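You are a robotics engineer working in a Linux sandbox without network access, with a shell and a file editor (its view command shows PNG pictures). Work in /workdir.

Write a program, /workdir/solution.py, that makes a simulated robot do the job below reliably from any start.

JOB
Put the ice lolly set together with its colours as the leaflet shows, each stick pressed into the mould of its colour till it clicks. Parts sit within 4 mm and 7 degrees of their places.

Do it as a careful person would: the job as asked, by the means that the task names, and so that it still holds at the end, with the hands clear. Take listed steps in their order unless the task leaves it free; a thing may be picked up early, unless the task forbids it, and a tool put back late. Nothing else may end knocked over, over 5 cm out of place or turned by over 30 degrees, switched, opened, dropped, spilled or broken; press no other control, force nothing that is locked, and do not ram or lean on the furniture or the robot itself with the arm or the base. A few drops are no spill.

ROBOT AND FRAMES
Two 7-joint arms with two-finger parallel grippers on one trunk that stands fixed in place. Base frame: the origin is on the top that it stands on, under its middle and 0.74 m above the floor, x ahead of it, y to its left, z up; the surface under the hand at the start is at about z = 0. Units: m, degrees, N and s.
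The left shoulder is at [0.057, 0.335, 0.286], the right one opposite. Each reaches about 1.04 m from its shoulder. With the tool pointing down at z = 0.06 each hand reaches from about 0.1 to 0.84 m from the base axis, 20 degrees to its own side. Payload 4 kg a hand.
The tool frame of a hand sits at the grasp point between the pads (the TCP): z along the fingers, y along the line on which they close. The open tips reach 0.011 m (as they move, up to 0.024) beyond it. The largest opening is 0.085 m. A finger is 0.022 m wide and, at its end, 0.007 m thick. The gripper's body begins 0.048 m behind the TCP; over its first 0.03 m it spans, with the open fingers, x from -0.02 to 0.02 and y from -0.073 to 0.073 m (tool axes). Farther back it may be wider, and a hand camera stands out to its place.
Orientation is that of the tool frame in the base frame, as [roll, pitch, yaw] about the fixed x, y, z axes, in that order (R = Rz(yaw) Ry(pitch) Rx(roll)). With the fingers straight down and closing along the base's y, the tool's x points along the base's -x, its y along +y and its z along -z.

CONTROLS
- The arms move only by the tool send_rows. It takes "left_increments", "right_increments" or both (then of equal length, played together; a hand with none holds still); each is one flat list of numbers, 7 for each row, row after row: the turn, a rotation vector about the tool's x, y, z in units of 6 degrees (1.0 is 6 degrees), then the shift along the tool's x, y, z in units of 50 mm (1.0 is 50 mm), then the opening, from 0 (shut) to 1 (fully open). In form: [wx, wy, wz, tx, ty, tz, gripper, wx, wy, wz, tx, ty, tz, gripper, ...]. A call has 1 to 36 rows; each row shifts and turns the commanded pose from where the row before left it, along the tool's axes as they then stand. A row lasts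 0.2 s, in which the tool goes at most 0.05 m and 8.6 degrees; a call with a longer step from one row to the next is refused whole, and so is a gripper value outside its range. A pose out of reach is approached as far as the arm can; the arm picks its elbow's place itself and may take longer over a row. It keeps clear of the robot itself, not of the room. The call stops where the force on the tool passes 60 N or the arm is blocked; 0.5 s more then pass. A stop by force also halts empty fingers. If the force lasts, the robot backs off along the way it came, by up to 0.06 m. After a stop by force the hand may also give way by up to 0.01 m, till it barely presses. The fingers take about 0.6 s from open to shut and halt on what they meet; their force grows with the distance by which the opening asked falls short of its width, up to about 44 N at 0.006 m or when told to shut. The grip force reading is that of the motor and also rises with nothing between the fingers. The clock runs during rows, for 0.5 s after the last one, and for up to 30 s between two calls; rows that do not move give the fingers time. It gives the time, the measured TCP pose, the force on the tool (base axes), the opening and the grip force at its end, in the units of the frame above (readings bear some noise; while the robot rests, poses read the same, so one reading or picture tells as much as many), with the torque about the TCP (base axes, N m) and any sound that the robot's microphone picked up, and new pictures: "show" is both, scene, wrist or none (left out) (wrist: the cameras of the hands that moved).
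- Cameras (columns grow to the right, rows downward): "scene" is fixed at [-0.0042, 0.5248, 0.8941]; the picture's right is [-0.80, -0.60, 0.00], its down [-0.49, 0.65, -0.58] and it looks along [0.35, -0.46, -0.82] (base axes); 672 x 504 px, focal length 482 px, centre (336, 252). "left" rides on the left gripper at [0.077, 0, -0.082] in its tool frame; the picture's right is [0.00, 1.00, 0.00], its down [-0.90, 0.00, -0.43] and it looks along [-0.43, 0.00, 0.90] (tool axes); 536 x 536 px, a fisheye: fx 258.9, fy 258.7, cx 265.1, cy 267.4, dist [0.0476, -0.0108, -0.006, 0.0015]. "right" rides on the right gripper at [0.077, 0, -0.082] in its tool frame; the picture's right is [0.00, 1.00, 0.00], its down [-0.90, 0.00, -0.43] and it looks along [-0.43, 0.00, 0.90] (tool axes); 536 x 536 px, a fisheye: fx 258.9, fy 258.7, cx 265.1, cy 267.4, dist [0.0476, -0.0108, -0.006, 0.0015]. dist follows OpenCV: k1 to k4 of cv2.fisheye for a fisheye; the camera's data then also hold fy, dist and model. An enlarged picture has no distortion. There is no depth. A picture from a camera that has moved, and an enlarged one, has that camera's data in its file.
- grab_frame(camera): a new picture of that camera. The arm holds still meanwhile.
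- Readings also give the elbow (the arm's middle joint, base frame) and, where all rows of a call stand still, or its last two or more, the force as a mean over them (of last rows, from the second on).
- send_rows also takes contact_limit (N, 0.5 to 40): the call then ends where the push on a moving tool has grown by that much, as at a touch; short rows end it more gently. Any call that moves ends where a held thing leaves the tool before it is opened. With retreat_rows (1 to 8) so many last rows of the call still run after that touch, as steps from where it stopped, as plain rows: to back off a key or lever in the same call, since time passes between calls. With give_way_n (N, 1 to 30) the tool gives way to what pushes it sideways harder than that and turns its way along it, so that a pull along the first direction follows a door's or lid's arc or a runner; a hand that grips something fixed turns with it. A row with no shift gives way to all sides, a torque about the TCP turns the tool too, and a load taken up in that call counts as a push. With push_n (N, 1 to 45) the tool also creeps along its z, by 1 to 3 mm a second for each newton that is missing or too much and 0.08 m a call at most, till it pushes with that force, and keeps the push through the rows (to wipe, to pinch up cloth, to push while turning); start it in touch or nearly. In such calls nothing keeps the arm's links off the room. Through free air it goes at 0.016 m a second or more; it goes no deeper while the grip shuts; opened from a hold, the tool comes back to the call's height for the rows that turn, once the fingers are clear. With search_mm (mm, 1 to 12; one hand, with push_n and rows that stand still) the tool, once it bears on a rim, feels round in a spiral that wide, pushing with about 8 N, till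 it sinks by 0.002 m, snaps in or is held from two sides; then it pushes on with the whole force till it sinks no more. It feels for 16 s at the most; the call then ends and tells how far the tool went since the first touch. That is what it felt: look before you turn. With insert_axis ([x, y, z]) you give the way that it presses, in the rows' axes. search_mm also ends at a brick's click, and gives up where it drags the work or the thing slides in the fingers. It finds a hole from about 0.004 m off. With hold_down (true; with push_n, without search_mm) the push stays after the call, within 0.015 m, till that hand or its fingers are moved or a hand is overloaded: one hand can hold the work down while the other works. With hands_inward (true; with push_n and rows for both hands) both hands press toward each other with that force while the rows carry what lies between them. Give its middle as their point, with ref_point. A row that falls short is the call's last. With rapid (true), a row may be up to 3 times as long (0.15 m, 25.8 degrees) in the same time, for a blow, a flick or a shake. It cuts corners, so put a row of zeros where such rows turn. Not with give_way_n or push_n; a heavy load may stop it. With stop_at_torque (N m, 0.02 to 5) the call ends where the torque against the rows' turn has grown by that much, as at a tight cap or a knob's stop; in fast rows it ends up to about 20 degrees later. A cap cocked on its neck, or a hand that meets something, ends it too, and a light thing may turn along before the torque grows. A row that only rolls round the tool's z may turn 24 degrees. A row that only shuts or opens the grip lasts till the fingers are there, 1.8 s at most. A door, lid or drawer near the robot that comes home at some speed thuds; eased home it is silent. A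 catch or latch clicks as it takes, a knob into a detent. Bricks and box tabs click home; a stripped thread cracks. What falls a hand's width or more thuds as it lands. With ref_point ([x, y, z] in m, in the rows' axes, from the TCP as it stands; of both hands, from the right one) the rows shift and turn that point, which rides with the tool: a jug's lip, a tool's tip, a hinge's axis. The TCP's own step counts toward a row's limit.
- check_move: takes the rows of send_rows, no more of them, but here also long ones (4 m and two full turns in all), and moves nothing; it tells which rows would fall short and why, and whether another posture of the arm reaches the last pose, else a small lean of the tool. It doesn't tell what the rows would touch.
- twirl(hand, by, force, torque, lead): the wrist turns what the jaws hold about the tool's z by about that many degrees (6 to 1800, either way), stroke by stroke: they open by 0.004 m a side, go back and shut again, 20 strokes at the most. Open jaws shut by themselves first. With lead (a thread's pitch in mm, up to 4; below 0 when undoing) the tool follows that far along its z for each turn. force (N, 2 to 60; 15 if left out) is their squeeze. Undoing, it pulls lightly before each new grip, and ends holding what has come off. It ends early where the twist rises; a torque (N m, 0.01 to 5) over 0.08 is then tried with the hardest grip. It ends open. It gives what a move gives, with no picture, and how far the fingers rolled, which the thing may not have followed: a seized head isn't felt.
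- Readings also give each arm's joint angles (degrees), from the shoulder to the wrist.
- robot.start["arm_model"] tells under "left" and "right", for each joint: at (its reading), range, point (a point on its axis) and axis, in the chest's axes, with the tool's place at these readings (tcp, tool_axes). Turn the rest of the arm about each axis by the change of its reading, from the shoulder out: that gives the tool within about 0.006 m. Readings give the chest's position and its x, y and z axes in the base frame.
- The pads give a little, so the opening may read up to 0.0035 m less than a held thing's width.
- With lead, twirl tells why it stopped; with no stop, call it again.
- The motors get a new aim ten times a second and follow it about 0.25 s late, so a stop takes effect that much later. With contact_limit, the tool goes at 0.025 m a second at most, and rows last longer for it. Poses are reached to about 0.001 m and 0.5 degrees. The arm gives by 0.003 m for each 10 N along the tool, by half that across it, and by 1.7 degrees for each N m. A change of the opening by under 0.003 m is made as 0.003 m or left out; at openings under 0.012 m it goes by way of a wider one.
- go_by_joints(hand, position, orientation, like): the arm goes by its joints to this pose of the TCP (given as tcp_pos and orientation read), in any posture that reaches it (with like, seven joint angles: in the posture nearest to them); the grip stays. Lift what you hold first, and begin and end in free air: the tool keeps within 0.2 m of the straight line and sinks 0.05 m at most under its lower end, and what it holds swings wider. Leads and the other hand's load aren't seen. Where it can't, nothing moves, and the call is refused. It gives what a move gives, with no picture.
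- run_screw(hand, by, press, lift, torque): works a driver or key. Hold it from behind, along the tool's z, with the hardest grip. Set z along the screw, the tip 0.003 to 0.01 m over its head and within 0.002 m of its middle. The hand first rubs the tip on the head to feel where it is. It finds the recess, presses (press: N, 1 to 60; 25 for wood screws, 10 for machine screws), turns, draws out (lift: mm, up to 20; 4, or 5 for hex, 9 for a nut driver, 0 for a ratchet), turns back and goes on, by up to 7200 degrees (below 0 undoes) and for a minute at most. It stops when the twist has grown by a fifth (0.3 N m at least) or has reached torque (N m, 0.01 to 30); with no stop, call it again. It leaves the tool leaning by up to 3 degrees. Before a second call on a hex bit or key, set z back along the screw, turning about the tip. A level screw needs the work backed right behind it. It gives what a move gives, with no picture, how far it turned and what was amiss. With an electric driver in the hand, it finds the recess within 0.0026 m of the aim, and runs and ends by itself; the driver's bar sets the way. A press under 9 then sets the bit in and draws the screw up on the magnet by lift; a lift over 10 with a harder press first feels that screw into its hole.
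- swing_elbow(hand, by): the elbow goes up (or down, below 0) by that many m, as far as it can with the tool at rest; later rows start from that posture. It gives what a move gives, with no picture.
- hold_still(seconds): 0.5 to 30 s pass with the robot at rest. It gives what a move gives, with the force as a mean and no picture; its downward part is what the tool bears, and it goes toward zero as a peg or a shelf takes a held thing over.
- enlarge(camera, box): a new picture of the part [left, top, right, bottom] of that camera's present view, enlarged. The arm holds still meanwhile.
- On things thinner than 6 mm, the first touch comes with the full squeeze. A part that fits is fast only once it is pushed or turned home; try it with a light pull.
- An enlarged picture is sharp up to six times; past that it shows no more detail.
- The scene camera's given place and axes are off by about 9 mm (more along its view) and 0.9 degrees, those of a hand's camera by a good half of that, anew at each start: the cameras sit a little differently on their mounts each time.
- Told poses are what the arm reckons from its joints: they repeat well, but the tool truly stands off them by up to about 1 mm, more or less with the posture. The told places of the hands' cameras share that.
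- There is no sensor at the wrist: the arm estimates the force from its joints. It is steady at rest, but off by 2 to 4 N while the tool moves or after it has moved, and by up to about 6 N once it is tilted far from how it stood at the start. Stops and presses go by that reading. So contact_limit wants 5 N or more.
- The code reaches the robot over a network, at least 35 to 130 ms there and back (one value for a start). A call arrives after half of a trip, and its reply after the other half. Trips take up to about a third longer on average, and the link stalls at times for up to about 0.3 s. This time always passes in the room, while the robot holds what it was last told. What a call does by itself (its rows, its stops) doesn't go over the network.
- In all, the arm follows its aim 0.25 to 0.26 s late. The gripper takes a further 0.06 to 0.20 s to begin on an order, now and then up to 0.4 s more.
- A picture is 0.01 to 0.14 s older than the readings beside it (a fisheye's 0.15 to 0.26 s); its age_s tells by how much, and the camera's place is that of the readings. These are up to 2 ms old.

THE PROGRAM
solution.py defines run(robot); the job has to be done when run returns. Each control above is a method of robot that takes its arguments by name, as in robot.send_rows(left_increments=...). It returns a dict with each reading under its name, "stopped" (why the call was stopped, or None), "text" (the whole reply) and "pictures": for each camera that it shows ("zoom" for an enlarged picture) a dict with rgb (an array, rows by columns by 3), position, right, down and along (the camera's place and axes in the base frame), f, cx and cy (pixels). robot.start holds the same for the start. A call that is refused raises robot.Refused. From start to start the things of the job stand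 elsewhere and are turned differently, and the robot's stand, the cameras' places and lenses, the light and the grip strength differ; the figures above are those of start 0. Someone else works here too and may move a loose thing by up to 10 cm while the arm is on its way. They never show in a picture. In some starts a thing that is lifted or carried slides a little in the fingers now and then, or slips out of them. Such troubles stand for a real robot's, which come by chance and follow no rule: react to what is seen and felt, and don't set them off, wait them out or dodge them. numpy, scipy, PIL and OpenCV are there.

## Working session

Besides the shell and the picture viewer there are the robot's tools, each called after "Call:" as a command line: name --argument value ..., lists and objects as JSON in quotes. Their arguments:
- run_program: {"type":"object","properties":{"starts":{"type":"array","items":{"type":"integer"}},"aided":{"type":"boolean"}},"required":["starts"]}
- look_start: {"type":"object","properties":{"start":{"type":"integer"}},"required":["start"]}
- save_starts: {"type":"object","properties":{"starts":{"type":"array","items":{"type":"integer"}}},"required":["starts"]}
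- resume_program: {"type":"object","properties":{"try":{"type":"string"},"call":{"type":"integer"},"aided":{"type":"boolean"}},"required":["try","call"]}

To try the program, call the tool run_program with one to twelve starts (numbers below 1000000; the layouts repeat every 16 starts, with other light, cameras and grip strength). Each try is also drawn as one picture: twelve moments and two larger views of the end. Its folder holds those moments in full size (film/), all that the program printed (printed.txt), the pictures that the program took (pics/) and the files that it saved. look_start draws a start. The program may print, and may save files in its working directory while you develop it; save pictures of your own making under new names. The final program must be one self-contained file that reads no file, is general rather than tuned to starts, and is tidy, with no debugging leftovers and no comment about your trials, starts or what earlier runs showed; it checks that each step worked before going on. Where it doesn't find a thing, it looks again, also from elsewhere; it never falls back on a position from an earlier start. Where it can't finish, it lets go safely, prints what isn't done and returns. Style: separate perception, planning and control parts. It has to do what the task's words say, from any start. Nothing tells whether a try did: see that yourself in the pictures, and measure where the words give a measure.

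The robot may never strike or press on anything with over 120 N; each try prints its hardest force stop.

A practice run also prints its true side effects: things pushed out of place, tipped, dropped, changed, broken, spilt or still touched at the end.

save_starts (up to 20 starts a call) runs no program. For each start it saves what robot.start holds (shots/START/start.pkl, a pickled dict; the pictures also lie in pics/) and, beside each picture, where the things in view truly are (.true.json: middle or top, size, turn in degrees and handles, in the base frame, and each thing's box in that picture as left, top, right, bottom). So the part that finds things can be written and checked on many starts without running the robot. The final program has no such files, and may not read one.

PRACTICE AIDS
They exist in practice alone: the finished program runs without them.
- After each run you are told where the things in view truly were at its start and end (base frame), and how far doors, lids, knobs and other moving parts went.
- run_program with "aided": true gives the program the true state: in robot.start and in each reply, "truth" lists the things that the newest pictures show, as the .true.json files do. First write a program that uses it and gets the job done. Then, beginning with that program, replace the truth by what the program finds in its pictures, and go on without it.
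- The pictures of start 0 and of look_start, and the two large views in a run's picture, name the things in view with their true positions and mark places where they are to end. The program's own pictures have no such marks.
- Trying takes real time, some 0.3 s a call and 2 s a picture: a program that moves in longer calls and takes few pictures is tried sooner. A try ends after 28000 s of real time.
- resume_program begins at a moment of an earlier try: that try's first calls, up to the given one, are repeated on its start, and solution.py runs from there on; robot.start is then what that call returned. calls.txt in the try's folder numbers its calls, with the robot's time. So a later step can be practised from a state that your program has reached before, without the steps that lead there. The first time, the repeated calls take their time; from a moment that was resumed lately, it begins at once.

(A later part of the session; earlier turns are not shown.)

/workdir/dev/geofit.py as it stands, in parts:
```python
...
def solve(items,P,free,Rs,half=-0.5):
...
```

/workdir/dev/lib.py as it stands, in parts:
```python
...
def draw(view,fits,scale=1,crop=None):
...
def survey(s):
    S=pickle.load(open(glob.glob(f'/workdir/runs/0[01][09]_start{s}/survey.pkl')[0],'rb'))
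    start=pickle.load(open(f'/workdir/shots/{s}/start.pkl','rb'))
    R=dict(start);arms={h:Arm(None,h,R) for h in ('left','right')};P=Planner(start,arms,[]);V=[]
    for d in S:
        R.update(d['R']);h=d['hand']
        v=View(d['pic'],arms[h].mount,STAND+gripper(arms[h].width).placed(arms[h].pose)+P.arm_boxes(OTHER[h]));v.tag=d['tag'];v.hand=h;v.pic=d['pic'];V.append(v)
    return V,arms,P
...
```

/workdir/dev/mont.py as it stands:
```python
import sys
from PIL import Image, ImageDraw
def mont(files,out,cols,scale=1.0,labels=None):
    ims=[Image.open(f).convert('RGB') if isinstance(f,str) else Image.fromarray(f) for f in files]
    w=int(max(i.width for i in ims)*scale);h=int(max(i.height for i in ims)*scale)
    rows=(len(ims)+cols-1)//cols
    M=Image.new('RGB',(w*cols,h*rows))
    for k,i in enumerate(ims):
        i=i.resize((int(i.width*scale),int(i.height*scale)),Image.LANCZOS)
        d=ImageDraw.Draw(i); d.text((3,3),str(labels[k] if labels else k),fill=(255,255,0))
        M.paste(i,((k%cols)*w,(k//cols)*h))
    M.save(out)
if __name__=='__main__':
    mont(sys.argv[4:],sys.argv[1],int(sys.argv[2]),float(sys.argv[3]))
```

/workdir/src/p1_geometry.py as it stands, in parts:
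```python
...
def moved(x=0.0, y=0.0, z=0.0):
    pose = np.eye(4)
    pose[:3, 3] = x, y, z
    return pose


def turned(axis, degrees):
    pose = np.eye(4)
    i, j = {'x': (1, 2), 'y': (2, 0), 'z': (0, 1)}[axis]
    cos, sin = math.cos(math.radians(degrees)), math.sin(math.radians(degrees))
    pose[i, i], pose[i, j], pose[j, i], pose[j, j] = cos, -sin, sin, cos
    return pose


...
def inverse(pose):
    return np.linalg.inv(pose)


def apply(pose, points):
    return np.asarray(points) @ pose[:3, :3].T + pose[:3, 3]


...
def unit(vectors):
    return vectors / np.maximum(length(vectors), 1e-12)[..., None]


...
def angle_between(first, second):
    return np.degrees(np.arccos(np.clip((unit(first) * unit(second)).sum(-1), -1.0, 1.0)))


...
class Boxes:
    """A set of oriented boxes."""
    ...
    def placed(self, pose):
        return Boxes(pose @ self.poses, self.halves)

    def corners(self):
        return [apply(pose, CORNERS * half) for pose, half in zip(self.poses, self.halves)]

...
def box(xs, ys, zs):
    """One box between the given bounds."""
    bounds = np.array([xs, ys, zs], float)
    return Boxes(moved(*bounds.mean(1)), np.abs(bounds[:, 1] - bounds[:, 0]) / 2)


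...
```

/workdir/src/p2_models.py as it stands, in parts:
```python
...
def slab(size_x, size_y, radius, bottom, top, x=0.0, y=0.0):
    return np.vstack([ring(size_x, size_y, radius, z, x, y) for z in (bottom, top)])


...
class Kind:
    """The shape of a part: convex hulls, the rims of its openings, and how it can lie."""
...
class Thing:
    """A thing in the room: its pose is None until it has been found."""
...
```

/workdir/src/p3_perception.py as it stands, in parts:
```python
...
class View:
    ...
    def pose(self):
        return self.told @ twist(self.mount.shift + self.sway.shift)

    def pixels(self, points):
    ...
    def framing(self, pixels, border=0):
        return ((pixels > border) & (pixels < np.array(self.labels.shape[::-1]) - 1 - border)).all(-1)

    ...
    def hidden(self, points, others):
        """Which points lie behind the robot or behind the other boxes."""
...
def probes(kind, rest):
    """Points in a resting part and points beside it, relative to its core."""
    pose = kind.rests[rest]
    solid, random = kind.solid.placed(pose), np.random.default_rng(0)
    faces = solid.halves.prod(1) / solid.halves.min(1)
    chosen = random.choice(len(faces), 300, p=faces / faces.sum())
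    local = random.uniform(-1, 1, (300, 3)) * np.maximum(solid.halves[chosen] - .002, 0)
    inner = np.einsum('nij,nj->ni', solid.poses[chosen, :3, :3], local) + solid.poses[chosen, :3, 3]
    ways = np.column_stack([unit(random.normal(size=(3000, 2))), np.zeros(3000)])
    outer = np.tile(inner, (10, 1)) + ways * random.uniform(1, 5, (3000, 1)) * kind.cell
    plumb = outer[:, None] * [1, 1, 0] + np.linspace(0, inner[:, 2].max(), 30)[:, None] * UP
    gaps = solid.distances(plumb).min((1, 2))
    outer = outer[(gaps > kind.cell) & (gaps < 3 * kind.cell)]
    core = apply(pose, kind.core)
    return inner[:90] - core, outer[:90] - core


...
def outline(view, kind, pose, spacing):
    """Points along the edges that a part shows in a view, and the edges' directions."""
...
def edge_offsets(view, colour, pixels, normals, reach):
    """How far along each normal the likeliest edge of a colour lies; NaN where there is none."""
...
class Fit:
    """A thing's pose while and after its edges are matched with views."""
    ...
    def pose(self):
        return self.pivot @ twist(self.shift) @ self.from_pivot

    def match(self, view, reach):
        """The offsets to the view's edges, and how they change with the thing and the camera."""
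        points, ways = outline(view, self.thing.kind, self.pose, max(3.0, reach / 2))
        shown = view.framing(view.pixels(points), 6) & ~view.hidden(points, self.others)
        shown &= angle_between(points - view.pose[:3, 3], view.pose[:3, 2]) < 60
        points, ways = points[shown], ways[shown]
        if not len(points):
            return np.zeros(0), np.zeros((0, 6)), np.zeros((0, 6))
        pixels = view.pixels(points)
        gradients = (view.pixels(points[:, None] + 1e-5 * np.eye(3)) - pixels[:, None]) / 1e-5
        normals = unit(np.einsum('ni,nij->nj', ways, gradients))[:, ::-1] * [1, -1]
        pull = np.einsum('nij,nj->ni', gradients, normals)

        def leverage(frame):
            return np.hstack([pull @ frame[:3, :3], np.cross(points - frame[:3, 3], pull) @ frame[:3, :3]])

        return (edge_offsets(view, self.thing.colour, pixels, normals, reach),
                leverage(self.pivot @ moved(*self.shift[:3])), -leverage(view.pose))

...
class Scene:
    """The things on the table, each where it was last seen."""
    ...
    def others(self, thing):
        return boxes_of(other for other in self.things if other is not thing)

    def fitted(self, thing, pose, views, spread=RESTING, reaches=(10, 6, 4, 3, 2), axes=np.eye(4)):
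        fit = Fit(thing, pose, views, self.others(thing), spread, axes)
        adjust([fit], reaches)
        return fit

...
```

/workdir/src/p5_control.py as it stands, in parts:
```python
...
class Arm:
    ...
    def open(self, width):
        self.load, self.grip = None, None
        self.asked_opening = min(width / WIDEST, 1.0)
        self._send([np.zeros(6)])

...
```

```bash
cd /workdir; cat src/p4a_kin.py src/p4b_plan.py
```

```text
# ======================================================================================
# Planning
# ======================================================================================


def spins(axis, radians):
    """Rotation matrices about one axis, for an array of angles."""
    i, j = {'y': (2, 0), 'z': (0, 1)}[axis]
    result = np.zeros(np.shape(radians) + (3, 3)) + np.eye(3)
    result[..., i, i] = result[..., j, j] = np.cos(radians)
    result[..., j, i] = np.sin(radians)
    result[..., i, j] = -np.sin(radians)
    return result


def ball_angles(rot, kept_small):
    """The z-y-z angles of rotations; of the two answers, that with one outer angle under 90."""
    angles = np.degrees(np.stack([np.arctan2(rot[..., 1, 2], rot[..., 0, 2]),
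                                  np.arccos(np.clip(rot[..., 2, 2], -1, 1)),
                                  np.arctan2(rot[..., 2, 1], -rot[..., 2, 0])], axis=-1))
    other = wrapped(angles * [1, -1, 1] + [180, 0, 180])
    return np.where(np.abs(angles[..., kept_small, None]) > 90, other, angles)


class Linkage:
    """An arm as a ball shoulder, a hinged elbow and a ball wrist."""

    UPPER_ARM, FOREARM, HAND = 0.4208, 0.3143, 0.3095
    SENSES = {'left': (-1, 1, 1, 1, 1, 1, 1), 'right': (1, 1, -1, 1, -1, 1, -1)}
    SWIVELS = np.array([0.0, -20, 20, -40, 40, -60, 60])

    def __init__(self, start, hand):
        model = start['arm_model'][hand]
        self.shoulder = np.add(start['chest position'], model['point'][0][:2] + model['point'][1][2:])
        self.limits = np.array(model['range'])
        self.senses = np.array(self.SENSES[hand])

    def forward(self, joints):
        """The elbows, wrists and tool poses of postures."""
        frames, rot = [], np.eye(3)
        for axis, angle in zip('zyzyzyz', np.radians(joints * self.senses).T):
            rot = rot @ spins(axis, angle)
            frames.append(rot)
        elbows = self.shoulder + self.UPPER_ARM * frames[2][..., 2]
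        wrists = elbows + self.FOREARM * frames[4][..., 2]
        tools = np.tile(np.eye(4), (len(joints), 1, 1))
        tools[:, :3, :3] = rot @ HALF_TURN[:3, :3]
        tools[:, :3, 3] = wrists + self.HAND * rot[..., 2]
        return elbows, wrists, tools

    def postures(self, tools):
        """For each tool pose and swivel of the elbow: the joint angles, and their strain."""
        way = (tools[:, :3, 3] - self.HAND * tools[:, :3, 2] - self.shoulder)[:, None]
        span, along = length(way), unit(way)
        cos = (self.UPPER_ARM ** 2 + span ** 2 - self.FOREARM ** 2) / (2 * self.UPPER_ARM * span)
        lift = np.arccos(np.clip(cos, -1, 0.9999))[..., None]
        side = unit(np.cross(UP, along))
        swivel = np.radians(self.SWIVELS)[:, None]
        outward = np.cross(along, side) * np.cos(swivel) + side * np.sin(swivel)
        upper = along * np.cos(lift) + outward * np.sin(lift)
        fore = unit(way - self.UPPER_ARM * upper)
        hinge = unit(np.cross(outward, along))
        at_shoulder = np.stack([np.cross(hinge, upper), hinge, upper], axis=-1)
        from_forearm = np.stack([np.cross(hinge, fore), hinge, fore], axis=-2)
        at_wrist = from_forearm @ (tools[:, None] @ HALF_TURN)[..., :3, :3]
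        joints = self.senses * np.concatenate(
            [ball_angles(at_shoulder, 2), angle_between(upper, fore)[..., None],
             ball_angles(at_wrist, 0)], axis=-1)
        room = np.minimum(joints - self.limits[:, 0], self.limits[:, 1] - joints)
        room -= [10, 5, 10, 0, 10, 3, 10]
        room[..., 3] = np.minimum(room[..., 3], joints[..., 3] - 20)
        strain = (self.SWIVELS / 50) ** 2 + np.exp(-np.maximum(room, 0) / 10).sum(-1) * 2
        return joints, np.where(room.min(-1) > 2, strain, np.inf)


# A tool pose with the posture that reaches it.
Stop = namedtuple('Stop', 'pose joints')
# A way to hold a part: the tool's pose in the part's frame, the part's width between the pads,
# the opening with which the fingers come, and how much less it is liked.
Grip = namedtuple('Grip', 'pose width opening penalty')
# A hand at a part: `pose` is the part's, `stop` is where the hand waits before it goes in.
Visit = namedtuple('Visit', 'cost hand grip pose stop')
# A hand-over: the giver's stop, and the taker's visit to the part that is held there.
Handover = namedtuple('Handover', 'cost stop taking')
# How a part gets to a goal: `picking` and `handover` are None where they are not needed.
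Transfer = namedtuple('Transfer', 'cost picking handover placing')

OTHER = {'left': 'right', 'right': 'left'}
SIDE = {'left': 1, 'right': -1}
BACK_OFF, PICK_LIFT, PLACE_LIFT = 0.07, 0.08, 0.12
RELEASE_SLACK = 0.008
LINK_RADIUS = 0.052


def pointing_down(position, yaw, lean=0.0):
    return moved(*position) @ turned('z', yaw) @ turned('y', -lean) @ POINTING_DOWN


def sweeping(width, opening):
    """The room that the hand takes while its fingers move between a width and an opening."""
    return gripper(opening).placed(moved(z=finger_reach(width) - finger_reach(opening)))


@functools.cache
def grips_of(kind):
    """All the ways to hold a part that leave the hand clear of it."""
    grips = []
    for pinch in kind.pinches:
        across = Z_AXIS if pinch.axis[2] == 0 else X_AXIS
        centred = framed(pinch.point, across, pinch.axis)
        for depth, slack, skew in itertools.product(pinch.depths, (.022, .011), (0, -14, 14)):
            poses = np.array([centred @ turned('y', angle) @ turned('z', flip) @ turned('x', skew)
                              @ moved(z=depth - finger_reach(pinch.width))
                              for angle in range(0, 360, 15) for flip in (0, 180)])
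            clear = gripper(pinch.width + .005 + abs(skew) * .0004).clearance(poses, kind.solid) > .001
            penalty = pinch.penalty + (slack < .02) + (depth < pinch.depths[0]) + 3 * (skew != 0)
            grips += [Grip(pose, pinch.width, pinch.width + slack, penalty) for pose in poses[clear]]
    return grips


class Planner:
    """Chooses hands, grips, viewpoints and paths among the things as they were last seen."""

    def __init__(self, start, arms, things):
        self.arms, self.things = arms, things
        self.linkages = {hand: Linkage(start, hand) for hand in arms}
        self.parking = {}

    def arm_boxes(self, hand, stop=None):
        """An arm at a stop, or as it stands."""
        arm, linkage = self.arms[hand], self.linkages[hand]
        tool, joints = stop or (arm.pose, arm.joints)
        elbow = linkage.forward(joints[None])[0][0]
        chain = [linkage.shoulder, elbow, *apply(tool, np.outer([-linkage.HAND, -.21], UP))]
        boxes = gripper(WIDEST if stop else arm.width).placed(tool)
        for first, last in zip(chain, chain[1:]):
            boxes += Boxes(framed((first + last) / 2, last - first, np.array([.1, 1, .01])),
                           [.047, .047, length(last - first) / 2 + .04])
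        return boxes

    def obstacles(self, but=None):
        return STAND + boxes_of(thing for thing in self.things if thing is not but)

    def with_other_parked(self, hand, but=None):
        return self.obstacles(but) + self.arm_boxes(OTHER[hand], self.parking.get(OTHER[hand]))

    def arm_gaps(self, hand, joints, obstacles):
        """The gap between the obstacles and the arm's links, for each posture."""
        linkage = self.linkages[hand]
        elbows, wrists, tools = linkage.forward(joints)
        flange = tools[:, :3, 3] - .2 * tools[:, :3, 2]
        points = ([linkage.shoulder + share * (elbows - linkage.shoulder) for share in (.45, .65, .85)]
                  + [elbows + share * (wrists - elbows) for share in (0, .25, .5, .75, 1)]
                  + [(wrists + flange) / 2, flange])
        points = np.stack(points, axis=1)
        return np.minimum(obstacles.distances(points).min((1, 2)), points[..., 2].min(1)) - LINK_RADIUS

    def rate(self, hand, strokes, body, obstacles, margin=.002):
        """For strokes of tool poses: their cost, infinite where barred, and their first postures."""
        count, steps = strokes.shape[:2]
        joints, strain = self.linkages[hand].postures(strokes.reshape(-1, 4, 4))
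        joints, strain = joints.reshape(count, steps, -1, 7), strain.reshape(count, steps, -1).max(1)
        strain[np.abs(joints - joints[:, :1])[..., [3, 4, 5, 6]].max((1, 3)) > 50] = np.inf
        strain += np.abs(joints[:, 0] - self.arms[hand].joints).max(-1) / 500
        hand_gaps = np.zeros(count)
        reached = np.flatnonzero(np.isfinite(strain.min(1)))
        tools = strokes[reached].reshape(-1, 4, 4)
        hand_gaps[reached] = np.minimum(body.clearance(tools, obstacles),
                                        2 * body.lowest(tools)).reshape(-1, steps).min(1)
        strain[hand_gaps < margin] = np.inf
        costs, firsts = np.full(count, np.inf), np.zeros((count, 7))
        for swivel in np.argsort(strain, axis=1).T:
            open_ = np.flatnonzero(np.isinf(costs) & np.isfinite(strain[np.arange(count), swivel]))
            if not len(open_):
                break
            postures = joints[open_, :, swivel[open_]]
            gaps = self.arm_gaps(hand, postures.reshape(-1, 7), obstacles).reshape(-1, steps).min(1)
            crowding = 3 * np.exp(-hand_gaps[open_] / .005) + 2 * np.exp(-np.maximum(gaps, 0) / .02)
            costs[open_] = np.where(gaps > .012, strain[open_, swivel[open_]] + crowding, np.inf)
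            firsts[open_] = postures[:, 0]
        return costs, firsts

    def best_stop(self, hand, poses, extra=0.0, obstacles=None):
        """The best of several free-standing tool poses, or None."""
        poses = np.array(poses)
        costs, joints = self.rate(hand, poses[:, None], self.arms[hand].body(),
                                  obstacles or self.with_other_parked(hand), margin=.015)
        best = (costs + extra).argmin()
        return Stop(poses[best], joints[best]) if np.isfinite(costs[best]) else None

    def choose_parking(self, spread):
        """Folds each arm high up before its shoulder, turned outward by as much as there is room."""
        for hand, linkage in self.linkages.items():
            turns = SIDE[hand] * np.linspace(spread, 0, 4)
            poses = [moved(*linkage.shoulder[:2]) @ turned('z', turn) @ pointing_down((.3, 0, .4), 180)
                     for turn in turns]
            self.parking[hand] = self.best_stop(hand, poses, np.arange(4) * .3, self.obstacles())

    def viewpoint(self, hand, point, height, yaws=range(0, 360, 30)):
        """A stop from which the hand's camera looks down on a point from about a height."""
        poses, extra = [], []
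        toward = unit((self.linkages[hand].shoulder - point) * [1, 1, 0])
        for yaw, rise, nearer in itertools.product(yaws, (0, .06, .12), (-.08, 0, .08, .16, .24)):
            eye = np.array([point[0], point[1], height + rise]) + nearer * toward
            poses.append(pointing_down(eye, yaw) @ moved(*-CAMERA_PLACE))
            extra.append(10 * rise + 15 * abs(nearer))
        return self.best_stop(hand, poses, np.array(extra))

    def side_view(self, hand, stop):
        """A stop near the given one, for a second look at what lies ahead of the fingers."""
        poses = [moved(z=.05) @ stop.pose @ moved(x, y) for x, y in ((0, .08), (0, -.08), (-.08, 0))]
        return self.best_stop(hand, poses, np.array([0, 0, .5]))

    def route(self, hand, goal):
        """Stops that lead the arm by its joints to a goal, over whatever is in the way."""
        arm, linkage = self.arms[hand], self.linkages[hand]
        body = arm.body()
        obstacles = self.obstacles(arm.load) + self.arm_boxes(OTHER[hand])

        def gaps(joints, tools):
            return np.minimum.reduce([body.clearance(tools, obstacles), body.lowest(tools),
                                      self.arm_gaps(hand, joints, obstacles)])

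        def raised(stop):
            toward = unit((linkage.shoulder - stop.pose[:3, 3]) * [1, 1, 0])
            options = [(0.0, stop)]
            for rise, nearer in itertools.product((0, .06, .12, .2, .28), (0, .09, -.09)):
                pose = moved(*(rise * UP + nearer * toward)) @ stop.pose
                joints, strain = (result[0] for result in linkage.postures(pose[None]))
                change = np.abs(joints - stop.joints).max(1)
                best = (strain + change / 30).argmin()
                if (rise or nearer) and np.isfinite(strain[best]) and change[best] < 100:
                    options.append((.05 + rise + 1.5 * abs(nearer), Stop(pose, joints[best])))
            return options

        ends = Stop(arm.pose, arm.joints), goal
        end_gaps = [gaps(end.joints[None], end.pose[None])[0] for end in ends]
        slacks = {}

        def slack(first, last):
            if (id(first), id(last)) not in slacks:
                shares = np.linspace(0, 1, 4 + int(np.abs(last.joints - first.joints).max() / 3))[:, None]
                joints = first.joints + shares * (last.joints - first.joints)
                tools = linkage.forward(joints)[2]
                tools[:, :3, 3] += (1 - shares) * (first.pose[:3, 3] - tools[0, :3, 3])
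                wanted = np.minimum.reduce(
                    [np.full(len(tools), .025)]
                    + [gap - .003 + .15 * length(tools[:, :3, 3] - end.pose[:3, 3])
                       for gap, end in zip(end_gaps, ends)])
                slacks[id(first), id(last)] = (gaps(joints, tools) - wanted).min()
            return slacks[id(first), id(last)]

        best, best_slack = None, -.012
        for (_, out), (_, over) in sorted(itertools.product(*map(raised, ends)),
                                          key=lambda pair: pair[0][0] + pair[1][0]):
            legs = [leg for leg in ((ends[0], out), (out, over), (over, goal)) if leg[0] is not leg[1]]
            if all(slack(*leg) > best_slack for leg in legs):
                best, best_slack = [last for _, last in legs], min(slack(*leg) for leg in legs)
                if best_slack >= 0:
                    break
        if best is None:
            raise Trouble(f'there is no clear way for the {hand} arm')
        return best

    def visits(self, hand, thing, pose, grips, placing):
        """For each grip, the visit by which the hand picks the part at a pose or places it there."""
        tools = pose @ np.array([grip.pose for grip in grips])
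        lean = angle_between(tools[:, :3, 2], -UP)
        lift = PLACE_LIFT if placing else PICK_LIFT
        along = [tools @ moved(z=-back) for back in (BACK_OFF, BACK_OFF / 2, BACK_OFF / 5)]
        above = [moved(z=rise) @ tools for rise in (lift, lift / 3)]
        strokes = np.stack((above + along if placing else along + above) + [tools], axis=1)
        obstacles = self.with_other_parked(hand, but=thing)
        sizes = [(grip.width, grip.width + RELEASE_SLACK if placing else grip.opening) for grip in grips]
        visits = [None] * len(grips)
        for size in set(sizes):
            chosen = [n for n, other in enumerate(sizes) if other == size and lean[n] < 62]
            if chosen:
                for n, cost, joints in zip(chosen, *self.rate(hand, strokes[chosen], sweeping(*size), obstacles)):
                    if np.isfinite(cost):
                        cost += (lean[n] / (20 if placing else 30)) ** 2 + grips[n].penalty / 2
                        visits[n] = Visit(cost, hand, grips[n], pose, Stop(strokes[n, 0], joints))
        return visits

    def handover(self, thing, giver, held, taken):
        """Where a hand that holds a part by one grip can offer it for the other's grip, or None."""
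        taker, offered = OTHER[giver], gripper(held.width)
        way_in = np.array([taken.pose @ moved(z=-back) for back in (BACK_OFF, BACK_OFF / 2, 0)])
        way_out = np.array([held.pose @ moved(z=-back) for back in (0, BACK_OFF / 2, BACK_OFF)])
        taking, giving = sweeping(taken.width, taken.opening), sweeping(held.width, held.width + .016)
        first, second = held.pose[:3, 2], taken.pose[:3, 2]
        if (not 55 < angle_between(first, second) < 140
                or taking.clearance(way_in, offered.placed(held.pose)).min() < .006
                or giving.clearance(way_out, gripper(taken.width).placed(taken.pose)).min() < .005):
            return None
        between = framed((held.pose[:3, 3] + taken.pose[:3, 3]) / 2, first + second, first - second)
        level = framed((0, 0, 0), -UP, -SIDE[giver] * Y_AXIS) @ inverse(between)
        turns = np.array([turned('z', yaw) @ turned('x', tilt) @ level
                          for yaw in (-50, -25, 0, 25, 50) for tilt in (-15, 0, 15)])
        places = np.array([moved(*place) for place in itertools.product(
            (.26, .38, .5), (-.24, -.12, 0, .12, .24), (.13, .17, .22))])
        poses = (places[:, None] @ turns).reshape(-1, 4, 4)
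        obstacles = self.obstacles(but=thing)
        load = thing.kind.solid.placed(inverse(held.pose))
        give, give_joints = self.rate(giver, poses[:, None] @ way_out[::2], giving + load, obstacles, .025)
        poses, give, give_joints = (array[np.isfinite(give)] for array in (poses, give, give_joints))
        if not len(poses):
            return None
        take, take_joints = self.rate(taker, poses[:, None] @ way_in[::2], taking, obstacles, .025)
        beneath = obstacles.distances(poses[:, :3, 3] * [1, 1, 0]).min(1)
        costs = give + take + 8 * poses[:, 2, 3] + np.exp(-beneath / .05)
        for best in np.argsort(costs)[:min(10, np.isfinite(costs).sum())]:
            stop = Stop(poses[best] @ held.pose, give_joints[best])
            if self.arm_gaps(taker, take_joints[best][None], self.arm_boxes(giver, stop))[0] > .04:
                waiting = Stop(poses[best] @ way_in[0], take_joints[best])
                return Handover(costs[best] / 2 + 2, stop, Visit(0.0, taker, taken, poses[best], waiting))
        return None

    def transfer(self, thing, goals, shunned=()):
        """The best way to bring a part to one of the goal poses, or None."""
        holder = next((arm for arm in self.arms.values() if arm.load is thing), None)
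        grips = grips_of(thing.kind) + ([holder.grip] if holder else [])
        placings = {hand: [min(filter(None, visits), key=lambda visit: visit.cost, default=None)
                           for visits in zip(*(self.visits(hand, thing, goal, grips, True) for goal in goals))]
                    for hand in self.arms}
        if holder:
            sources = [(0.0, holder.hand, len(grips) - 1, None)]
        else:
            sources = [(visit.cost + 2 * sum(hand == bad.hand and difference(visit.grip.pose, bad.grip.pose)[1] < 20
                                             for bad in shunned), hand, number, visit)
                       for hand in self.arms
                       for number, visit in enumerate(self.visits(hand, thing, thing.pose, grips, False)) if visit]
        plans = [Transfer(cost + placings[hand][number].cost, picking, None, placings[hand][number])
                 for cost, hand, number, picking in sources if placings[hand][number]]
        best = min(plans, key=lambda plan: plan.cost, default=None)
        pairs = sorted(((source[0] + placing.cost, source, placing) for source in sources
                        for placing in placings[OTHER[source[1]]] if placing), key=lambda pair: pair[0])
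        found = 0
        for cost, (_, hand, number, picking), placing in pairs[:1500]:
            if found == 4 or best and best.cost < cost + 3:
                break
            handover = self.handover(thing, hand, grips[number], placing.grip)
            found += handover is not None
            if handover and (best is None or cost + handover.cost < best.cost):
                best = Transfer(cost + handover.cost, picking, handover, placing)
        return best
```

```bash
cd /workdir; cat src/p5_control.py dev/lib.py dev/x_survey.py /tmp/t7.py
```

```text
# ======================================================================================
# Control
# ======================================================================================


class Arm:
    """One arm with its gripper and camera. `readings` is shared by both arms."""

    def __init__(self, robot, hand, readings):
        self.robot, self.hand, self.readings = robot, hand, readings
        self.mount = Slack(.006, .6)
        self.asked_opening = 1.0
        self.load, self.grip = None, None

    @property
    def pose(self):
        pose = moved(*self.readings[f'{self.hand}_tcp_pos'])
        pose[:3, :3] = Rotation.from_euler(
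            'xyz', self.readings[f'{self.hand}_orientation'], degrees=True).as_matrix()
        return pose

    @property
    def joints(self):
        return np.array(self.readings[f'{self.hand}_joint angles'])

    @property
    def width(self):
        return min(max(self.readings[f'{self.hand}_gripper_width'], 0.0), WIDEST)

    def body(self):
        """The hand with what it holds, in the tool frame."""
        load = self.load.kind.solid.placed(inverse(self.grip.pose)) if self.load else Boxes()
        return gripper(self.width) + load

    def _note(self, reply):
        self.readings.update({key: value for key, value in reply.items() if key != 'pictures'})
        if self.load:
            self.load.pose = self.pose @ inverse(self.grip.pose)
        return reply

    def _send(self, steps, **options):
        rows = [float(number) for step in steps for number in (*step, self.asked_opening)]
        return self._note(self.robot.send_rows(**{f'{self.hand}_increments': rows}, **options))

    def travel(self, stop):
        """Goes by the joints to a stop; says whether the robot would."""
        orientation = Rotation.from_matrix(stop.pose[:3, :3]).as_euler('xyz', degrees=True)
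        try:
            self._note(self.robot.go_by_joints(hand=self.hand, position=stop.pose[:3, 3].tolist(),
                                               orientation=orientation.tolist(), like=stop.joints.tolist()))
        except self.robot.Refused:
            return False
        return True

    def glide(self, target, stride=0.02, **options):
        """Goes straight to a pose, by a stride in each row."""
        way = inverse(self.pose) @ target
        turn = rotation_vector(way)
        count = min(36, math.ceil(max(length(way[:3, 3]) / stride, math.degrees(length(turn)) / 5, 1)))
        steps = [(*np.degrees(turn / count) / 6,
                  *Rotation.from_rotvec(-turn * row / count).apply(way[:3, 3]) / count / .05)
                 for row in range(count)]
        return self._send(steps, **options)

    def settle(self, target, tolerance=0.0003):
        """Glides to a pose, and again until the readings agree with it."""
        for _ in range(4):
            distance, angle = difference(self.pose, target)
            if distance < tolerance and angle < 1000 * tolerance:
                break
            self.glide(target)
        if difference(self.pose, target)[0] > .004:
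            raise Trouble(f'the {self.hand} arm does not get where it should')

    def open(self, width):
        self.load, self.grip = None, None
        self.asked_opening = min(width / WIDEST, 1.0)
        self._send([np.zeros(6)])

    def shut(self):
        self.asked_opening = 0.0
        self._send([np.zeros(6)] * 2)

    def hold(self, thing, pose, width):
        """Notes that the fingers hold a thing, which now has that pose."""
        self.load, thing.pose = thing, pose
        self.grip = Grip(inverse(pose) @ self.pose, width, width, 0)

    def picture(self):
        return self.robot.grab_frame(camera=self.hand)['pictures'][self.hand]
import glob,pickle,json,sys,time
sys.path.insert(0,'/workdir/dev')
from mont import mont
for f in sorted(glob.glob('/workdir/src/p*.py')): exec(compile(open(f).read(),f,'exec'))
def tool(r,h):
    T=moved(*r[h+'_tcp_pos']);T[:3,:3]=Rotation.from_euler('xyz',r[h+'_orientation'],degrees=True).as_matrix();return T
PAL=np.array([[60,110,105],[0,0,0],[128,128,128],[255,255,255],[190,150,100],[255,0,0],[255,130,0],[255,255,0],[0,220,0],[0,60,255],[170,0,220]],np.uint8)
def draw(view,fits,scale=1,crop=None):
    im=cv2.resize(np.clip(view.image,0,255).astype(np.uint8),None,fx=scale,fy=scale,interpolation=cv2.INTER_CUBIC)
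    for f in fits:
        p,w=outline(view,f.thing.kind,f.pose,3)
        if not len(p): continue
        hid=view.hidden(p,f.others)
        for q,h in zip(view.pixels(p),hid):
            if view.framing(q): cv2.circle(im,tuple(int(z) for z in ((q+.5)*scale-.5)*16),10+2*scale,(0,255,255) if h else (255,0,255),-1,cv2.LINE_AA,4)
    return im
KINDS={'base':BASE,'end':END,'rack':RACK,'mould':MOULD,'stick':STICK}
CENTRE={'base':.0075,'end':.028,'rack':.0135,'mould':.04,'stick':-.010}
def true_pose(t):
    k=t['name'].split()[-1]
    return moved(*t['centre'])@turned('z',t['yaw'])@turned('x',t['tilt'])@moved(z=-CENTRE[k])
def truths(s):
    out={}
    for c in ('scene','left','right'):
        for t in json.load(open(f'/workdir/shots/{s%16}/pics/000_{c}.true.json'))['things']: out[(t['name'],tuple(t['centre']))]=t
    return list(out.values())
def survey(s):
    S=pickle.load(open(glob.glob(f'/workdir/runs/0[01][09]_start{s}/survey.pkl')[0],'rb'))
    start=pickle.load(open(f'/workdir/shots/{s}/start.pkl','rb'))
    R=dict(start);arms={h:Arm(None,h,R) for h in ('left','right')};P=Planner(start,arms,[]);V=[]
    for d in S:
        R.update(d['R']);h=d['hand']
        v=View(d['pic'],arms[h].mount,STAND+gripper(arms[h].width).placed(arms[h].pose)+P.arm_boxes(OTHER[h]));v.tag=d['tag'];v.hand=h;v.pic=d['pic'];V.append(v)
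    return V,arms,P
def true_things(s):
    out=[]
    for t in truths(s):
        w=t['name'].split();k=KINDS[w[-1]];th=Thing(k,{'base':'white','rack':'white','end':'grey'}.get(w[-1],w[0]));th.pose=true_pose(t);th.truth=t;out.append(th)
    return out
def err(a,b,kind):
    c=moved(z=CENTRE[kind.name])
    return min((difference(a@c,b@r@c) for r in (np.eye(4),HALF_TURN)),key=lambda d:d[1])
import pickle,time
def run(robot):
    R=dict(robot.start);arms={h:Arm(robot,h,R) for h in ('left','right')}
    P=Planner(robot.start,arms,[]);P.choose_parking(0);shots=[]
    def go(h,stop):
        for s in P.route(h,stop):
            ok=arms[h].travel(s)
    def shot(h,tag):
        shots.append(dict(hand=h,tag=tag,pic=arms[h].picture(),R={k:v for k,v in R.items() if k!='pictures'}))
    for h in arms: shots.append(dict(hand=h,tag='start',pic=robot.start['pictures'][h],R={k:v for k,v in R.items() if k!='pictures'}))
    for h in arms:
        T=arms[h].pose;T[2,3]=.38;arms[h].glide(T,.04)
    go('left',P.parking['left'])
    for h in ('right','left'):
        s=SIDE[h]
        for x,y,z,q in ((.47,.24,.37,120),(.45,-.02,.37,40),(.25,.22,.36,-40),(.22,-.02,.33,-120),(.36,.06,.22,-60),(.30,.0,.2,90)):
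            p=np.array([x,s*y,z]);w=p-P.linkages[h].shoulder
            st=P.best_stop(h,[pointing_down(p,math.degrees(math.atan2(w[1],w[0]))+180-q)])
            if st is None: print('none',h,p);continue
            go(h,st);shot(h,'survey')
        go(h,P.parking[h]);shot(h,'park')
    pickle.dump(shots,open('survey.pkl','wb'))
import sys; sys.path.insert(0,'/workdir/dev')
from lib import *
np.set_printoptions(precision=2,suppress=True,linewidth=200)
out={};ims=[]
for s in range(16):
    V,arms,P=survey(s);T=true_things(s);t0=time.time();S=Scene()
    V=[V[i] for i in (0,1,2,3,4,5,8,9,10,11,12,15)]
    c=np.array([.35,0,0]);o=[]
    for th in (S.leaflet,S.rack,S.base,None,S.block):
        if th is None: S.calibrate(V);continue
        f=S.best_fit(th,V,c,.8)
        if f is None: o.append(th.name+' none');continue
        th.pose=f.pose;o.append('%s %s %.0f q%.2f'%(th.name,f.pose[:2,3],heading(f.pose),f.quality))
        if th.kind in (BASE,RACK): o.append('e%.0f'%(1e3*err(f.pose,[t for t in T if t.kind is th.kind][0].pose,th.kind)[0]))
    print(s,round(time.time()-t0,1),' | '.join(o))
    out[s]=([a.mount.shift for a in arms.values()],[v.sway.shift for v in V],[t.pose for t in S.things])
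    F=[Fit(t,t.pose,V,S.others(t)) for t in S.things if t.pose is not None]
    ims.append(draw(V[3],F))
pickle.dump(out,open('/tmp/cal.pkl','wb'))
mont(ims,'view/a.png',4,.8)
```

```bash
cd /workdir; cat > /tmp/t8.py <<'E'
import sys; sys.path.insert(0,'/workdir/dev')
from lib import *
np.set_printoptions(precision=3,suppress=True,linewidth=200)
cal=pickle.load(open('/tmp/cal.pkl','rb'))
ims=[]
for s,ii in ((0,(2,3,10)),(6,(3,5,12))):
    V,arms,P=survey(s);S=Scene()
    V=[V[i] for i in (0,1,2,3,4,5,8,9,10,11,12,15)]
    m,sw,ps=cal[s]
    for a,x in zip(arms.values(),m):a.mount.shift=x
    for v,x in zip(V,sw):v.sway.shift=x
    for t,p in zip(S.things,ps):t.pose=p
    F=[S.fitted(t,t.pose,V) for t in (S.leaflet,S.block)]
    print([f.quality for f in F])
    for i in ii: ims.append(draw(V[i%12],F))
mont(ims,'view/a.png',3,1)
E
python /tmp/t8.py
```

```text
[np.float64(0.709698275862069), np.float64(0.6572981671180188)]
[np.float64(0.6673389181921606), np.float64(0.6259351620947631)]
```

View /workdir/view/a.png

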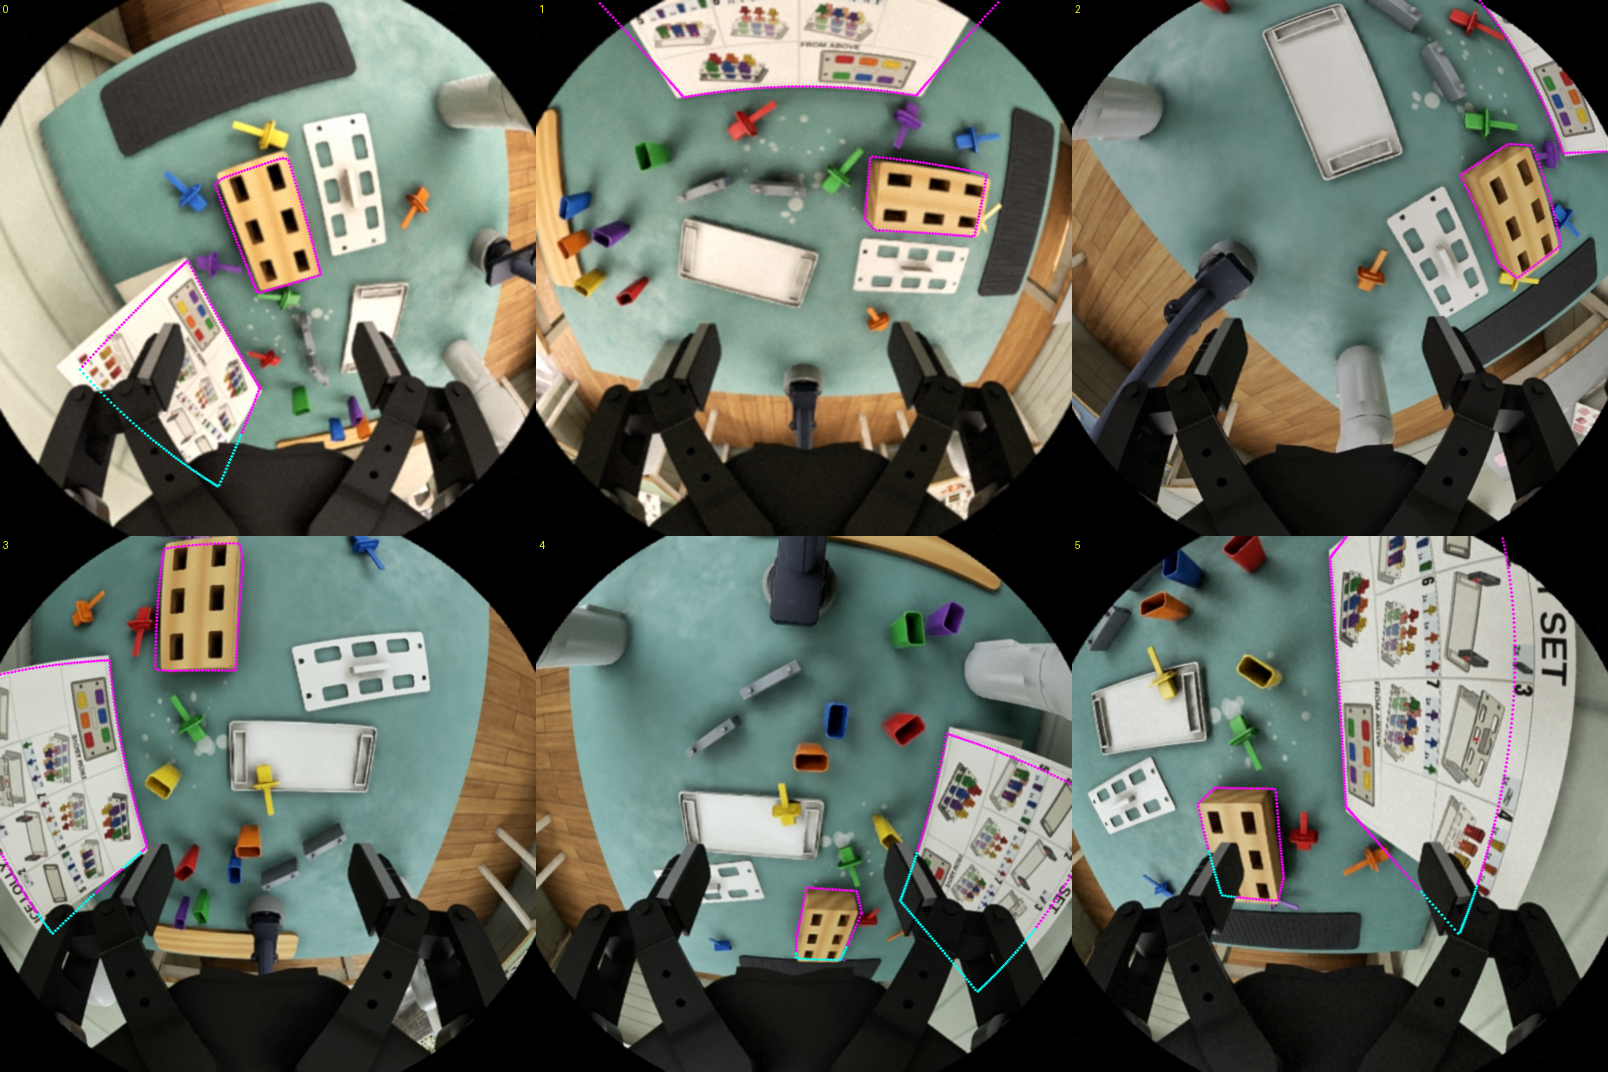

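```bash
cd /workdir; cat > /tmp/t9.py <<'E'
import sys; sys.path.insert(0,'/workdir/dev')
from lib import *
np.set_printoptions(precision=4,suppress=True,linewidth=200)
cal=pickle.load(open('/tmp/cal.pkl','rb'))
def mk_leaf(p):
    W,L,lean,z0=p;R=moved(z=z0)@turned('x',-lean*100);F=box((-W/2,W/2),(0,.002),(0,L)).placed(R)
    return Kind('leaflet',F.corners(),(0,0,.04),.016,boxes=F)
def mk_block(p):
    return Kind('b',[slab(p[0],p[1],.002,0,p[2])],(0,0,.05),.008)
def fitdims(mk,p,thing,V,others,reaches):
    p=np.array(p,float);pose=thing.pose
    for reach in reaches:
        th=Thing(mk(p),thing.colour);f=Fit(th,pose,V,others)
        rows=[];offs=[]
        for v in V:
            pts,ways=outline(v,th.kind,pose,3)
            if not len(pts):continue
            ok=v.framing(v.pixels(pts),6)&~v.hidden(pts,others)&(angle_between(pts-v.pose[:3,3],v.pose[:3,2])<62)
            pts,ways=pts[ok],ways[ok]
            if not len(pts):continue
            px=v.pixels(pts);g=(v.pixels(pts[:,None]+1e-5*np.eye(3))-px[:,None])/1e-5
            n=unit(np.einsum('ni,nij->nj',ways,g))[:,::-1]*[1,-1];pull=np.einsum('nij,nj->ni',g,n)
            o=edge_offsets(v,th.colour,px,n,reach)
            loc=apply(inverse(pose),pts)
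            if mk is mk_block: d=[loc*[1/p[0],0,0],loc*[0,1/p[1],0],loc*[0,0,1/p[2]]]
            else:
                l0=loc-[0,0,p[3]];d=[loc*[1/p[0],0,0],l0*[0,1,1]/p[1],np.cross([-1,0,0],l0)*np.radians(100),loc*0+[0,0,1]]
            J=[((x@pose[:3,:3].T)*pull).sum(1) for x in d]+[pull[:,0],pull[:,1],np.cross(pts-pose[:3,3],pull)[:,2]]
            rows.append(np.array(J).T);offs.append(o)
        A=np.vstack(rows);o=np.concatenate(offs);A=A[~np.isnan(o)];o=o[~np.isnan(o)];x=np.zeros(A.shape[1])
        for sc in (3,2,1,.7,.5):
            w=1/(max(1,reach/3)**2+((o-A@x)/sc)**2);x=np.linalg.solve((A.T*w)@A+np.eye(len(x))*100,(A.T*w)@o)
        p+=x[:len(p)];pose=moved(x[-3],x[-2])@moved(*pose[:3,3])@turned('z',np.degrees(x[-1]))@moved(*-pose[:3,3])@pose
    return p,pose,np.mean(np.abs(o)<1.2)
ims=[]
for s in (0,1,2,6,7,8,9,10,12,13,14,15):
    V,arms,P=survey(s);S=Scene()
    V=[V[i] for i in (0,1,2,3,4,5,8,9,10,11,12,15)]
    m,sw,ps=cal[s]
    for a,x in zip(arms.values(),m):a.mount.shift=x
    for v,x in zip(V,sw):v.sway.shift=x
    for t,p in zip(S.things,ps):t.pose=p
    a=fitdims(mk_leaf,(.41,.33,.19,0),S.leaflet,V,S.others(S.leaflet),(25,20,14,10,6,4,3,2,2))
    b=fitdims(mk_block,(.2,.11,.062),S.block,V,S.others(S.block),(10,6,4,3,2,2))
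    print(s,a[0],round(a[2],2),b[0],round(b[2],2))
    if s in(0,6):
        F=[Fit(Thing(mk_leaf(a[0]),'white'),a[1],V,Boxes()),Fit(Thing(mk_block(b[0]),'white'),b[1],V,Boxes())]
        for i in ((2,3,10) if s==0 else (3,5,0)): ims.append(draw(V[i],F))
mont(ims,'view/a.png',3,.9)
E
python /tmp/t9.py
```

```text
0 [ 0.4217  0.3625  0.2966 -0.0002] 0.96 [0.2121 0.1083 0.0604] 0.97
1 [0.4225 0.3013 0.2992 0.0018] 0.98 [0.2115 0.108  0.0614] 0.96
2 [ 0.4221  0.3032  0.2905 -0.0004] 0.97 [0.2136 0.1088 0.0591] 0.96
6 [0.421  0.3014 0.2956 0.0031] 0.98 [0.2121 0.1076 0.0616] 0.98
7 [0.4223 0.3022 0.2969 0.0012] 0.99 [0.2125 0.1086 0.0603] 0.96
8 [0.4206 0.3021 0.2942 0.0022] 0.97 [0.2    0.1086 0.0594] 0.95
9 [ 0.4211  0.3043  0.2861 -0.0013] 0.99 [0.2131 0.1088 0.0594] 0.97
10 [0.4207 0.3644 0.2942 0.0019] 0.96 [0.2129 0.1091 0.0594] 0.94
12 [ 0.4229  0.303   0.2966 -0.    ] 0.99 [0.213  0.1086 0.06  ] 0.95
13 [0.4206 0.3554 0.2928 0.0003] 0.96 [0.2129 0.1086 0.0595] 0.96
14 [0.4217 0.3039 0.2897 0.0003] 0.99 [0.2125 0.1086 0.0602] 0.96
15 [ 0.4205  0.3014  0.2936 -0.0001] 0.93 [0.2135 0.109  0.0591] 0.96
```

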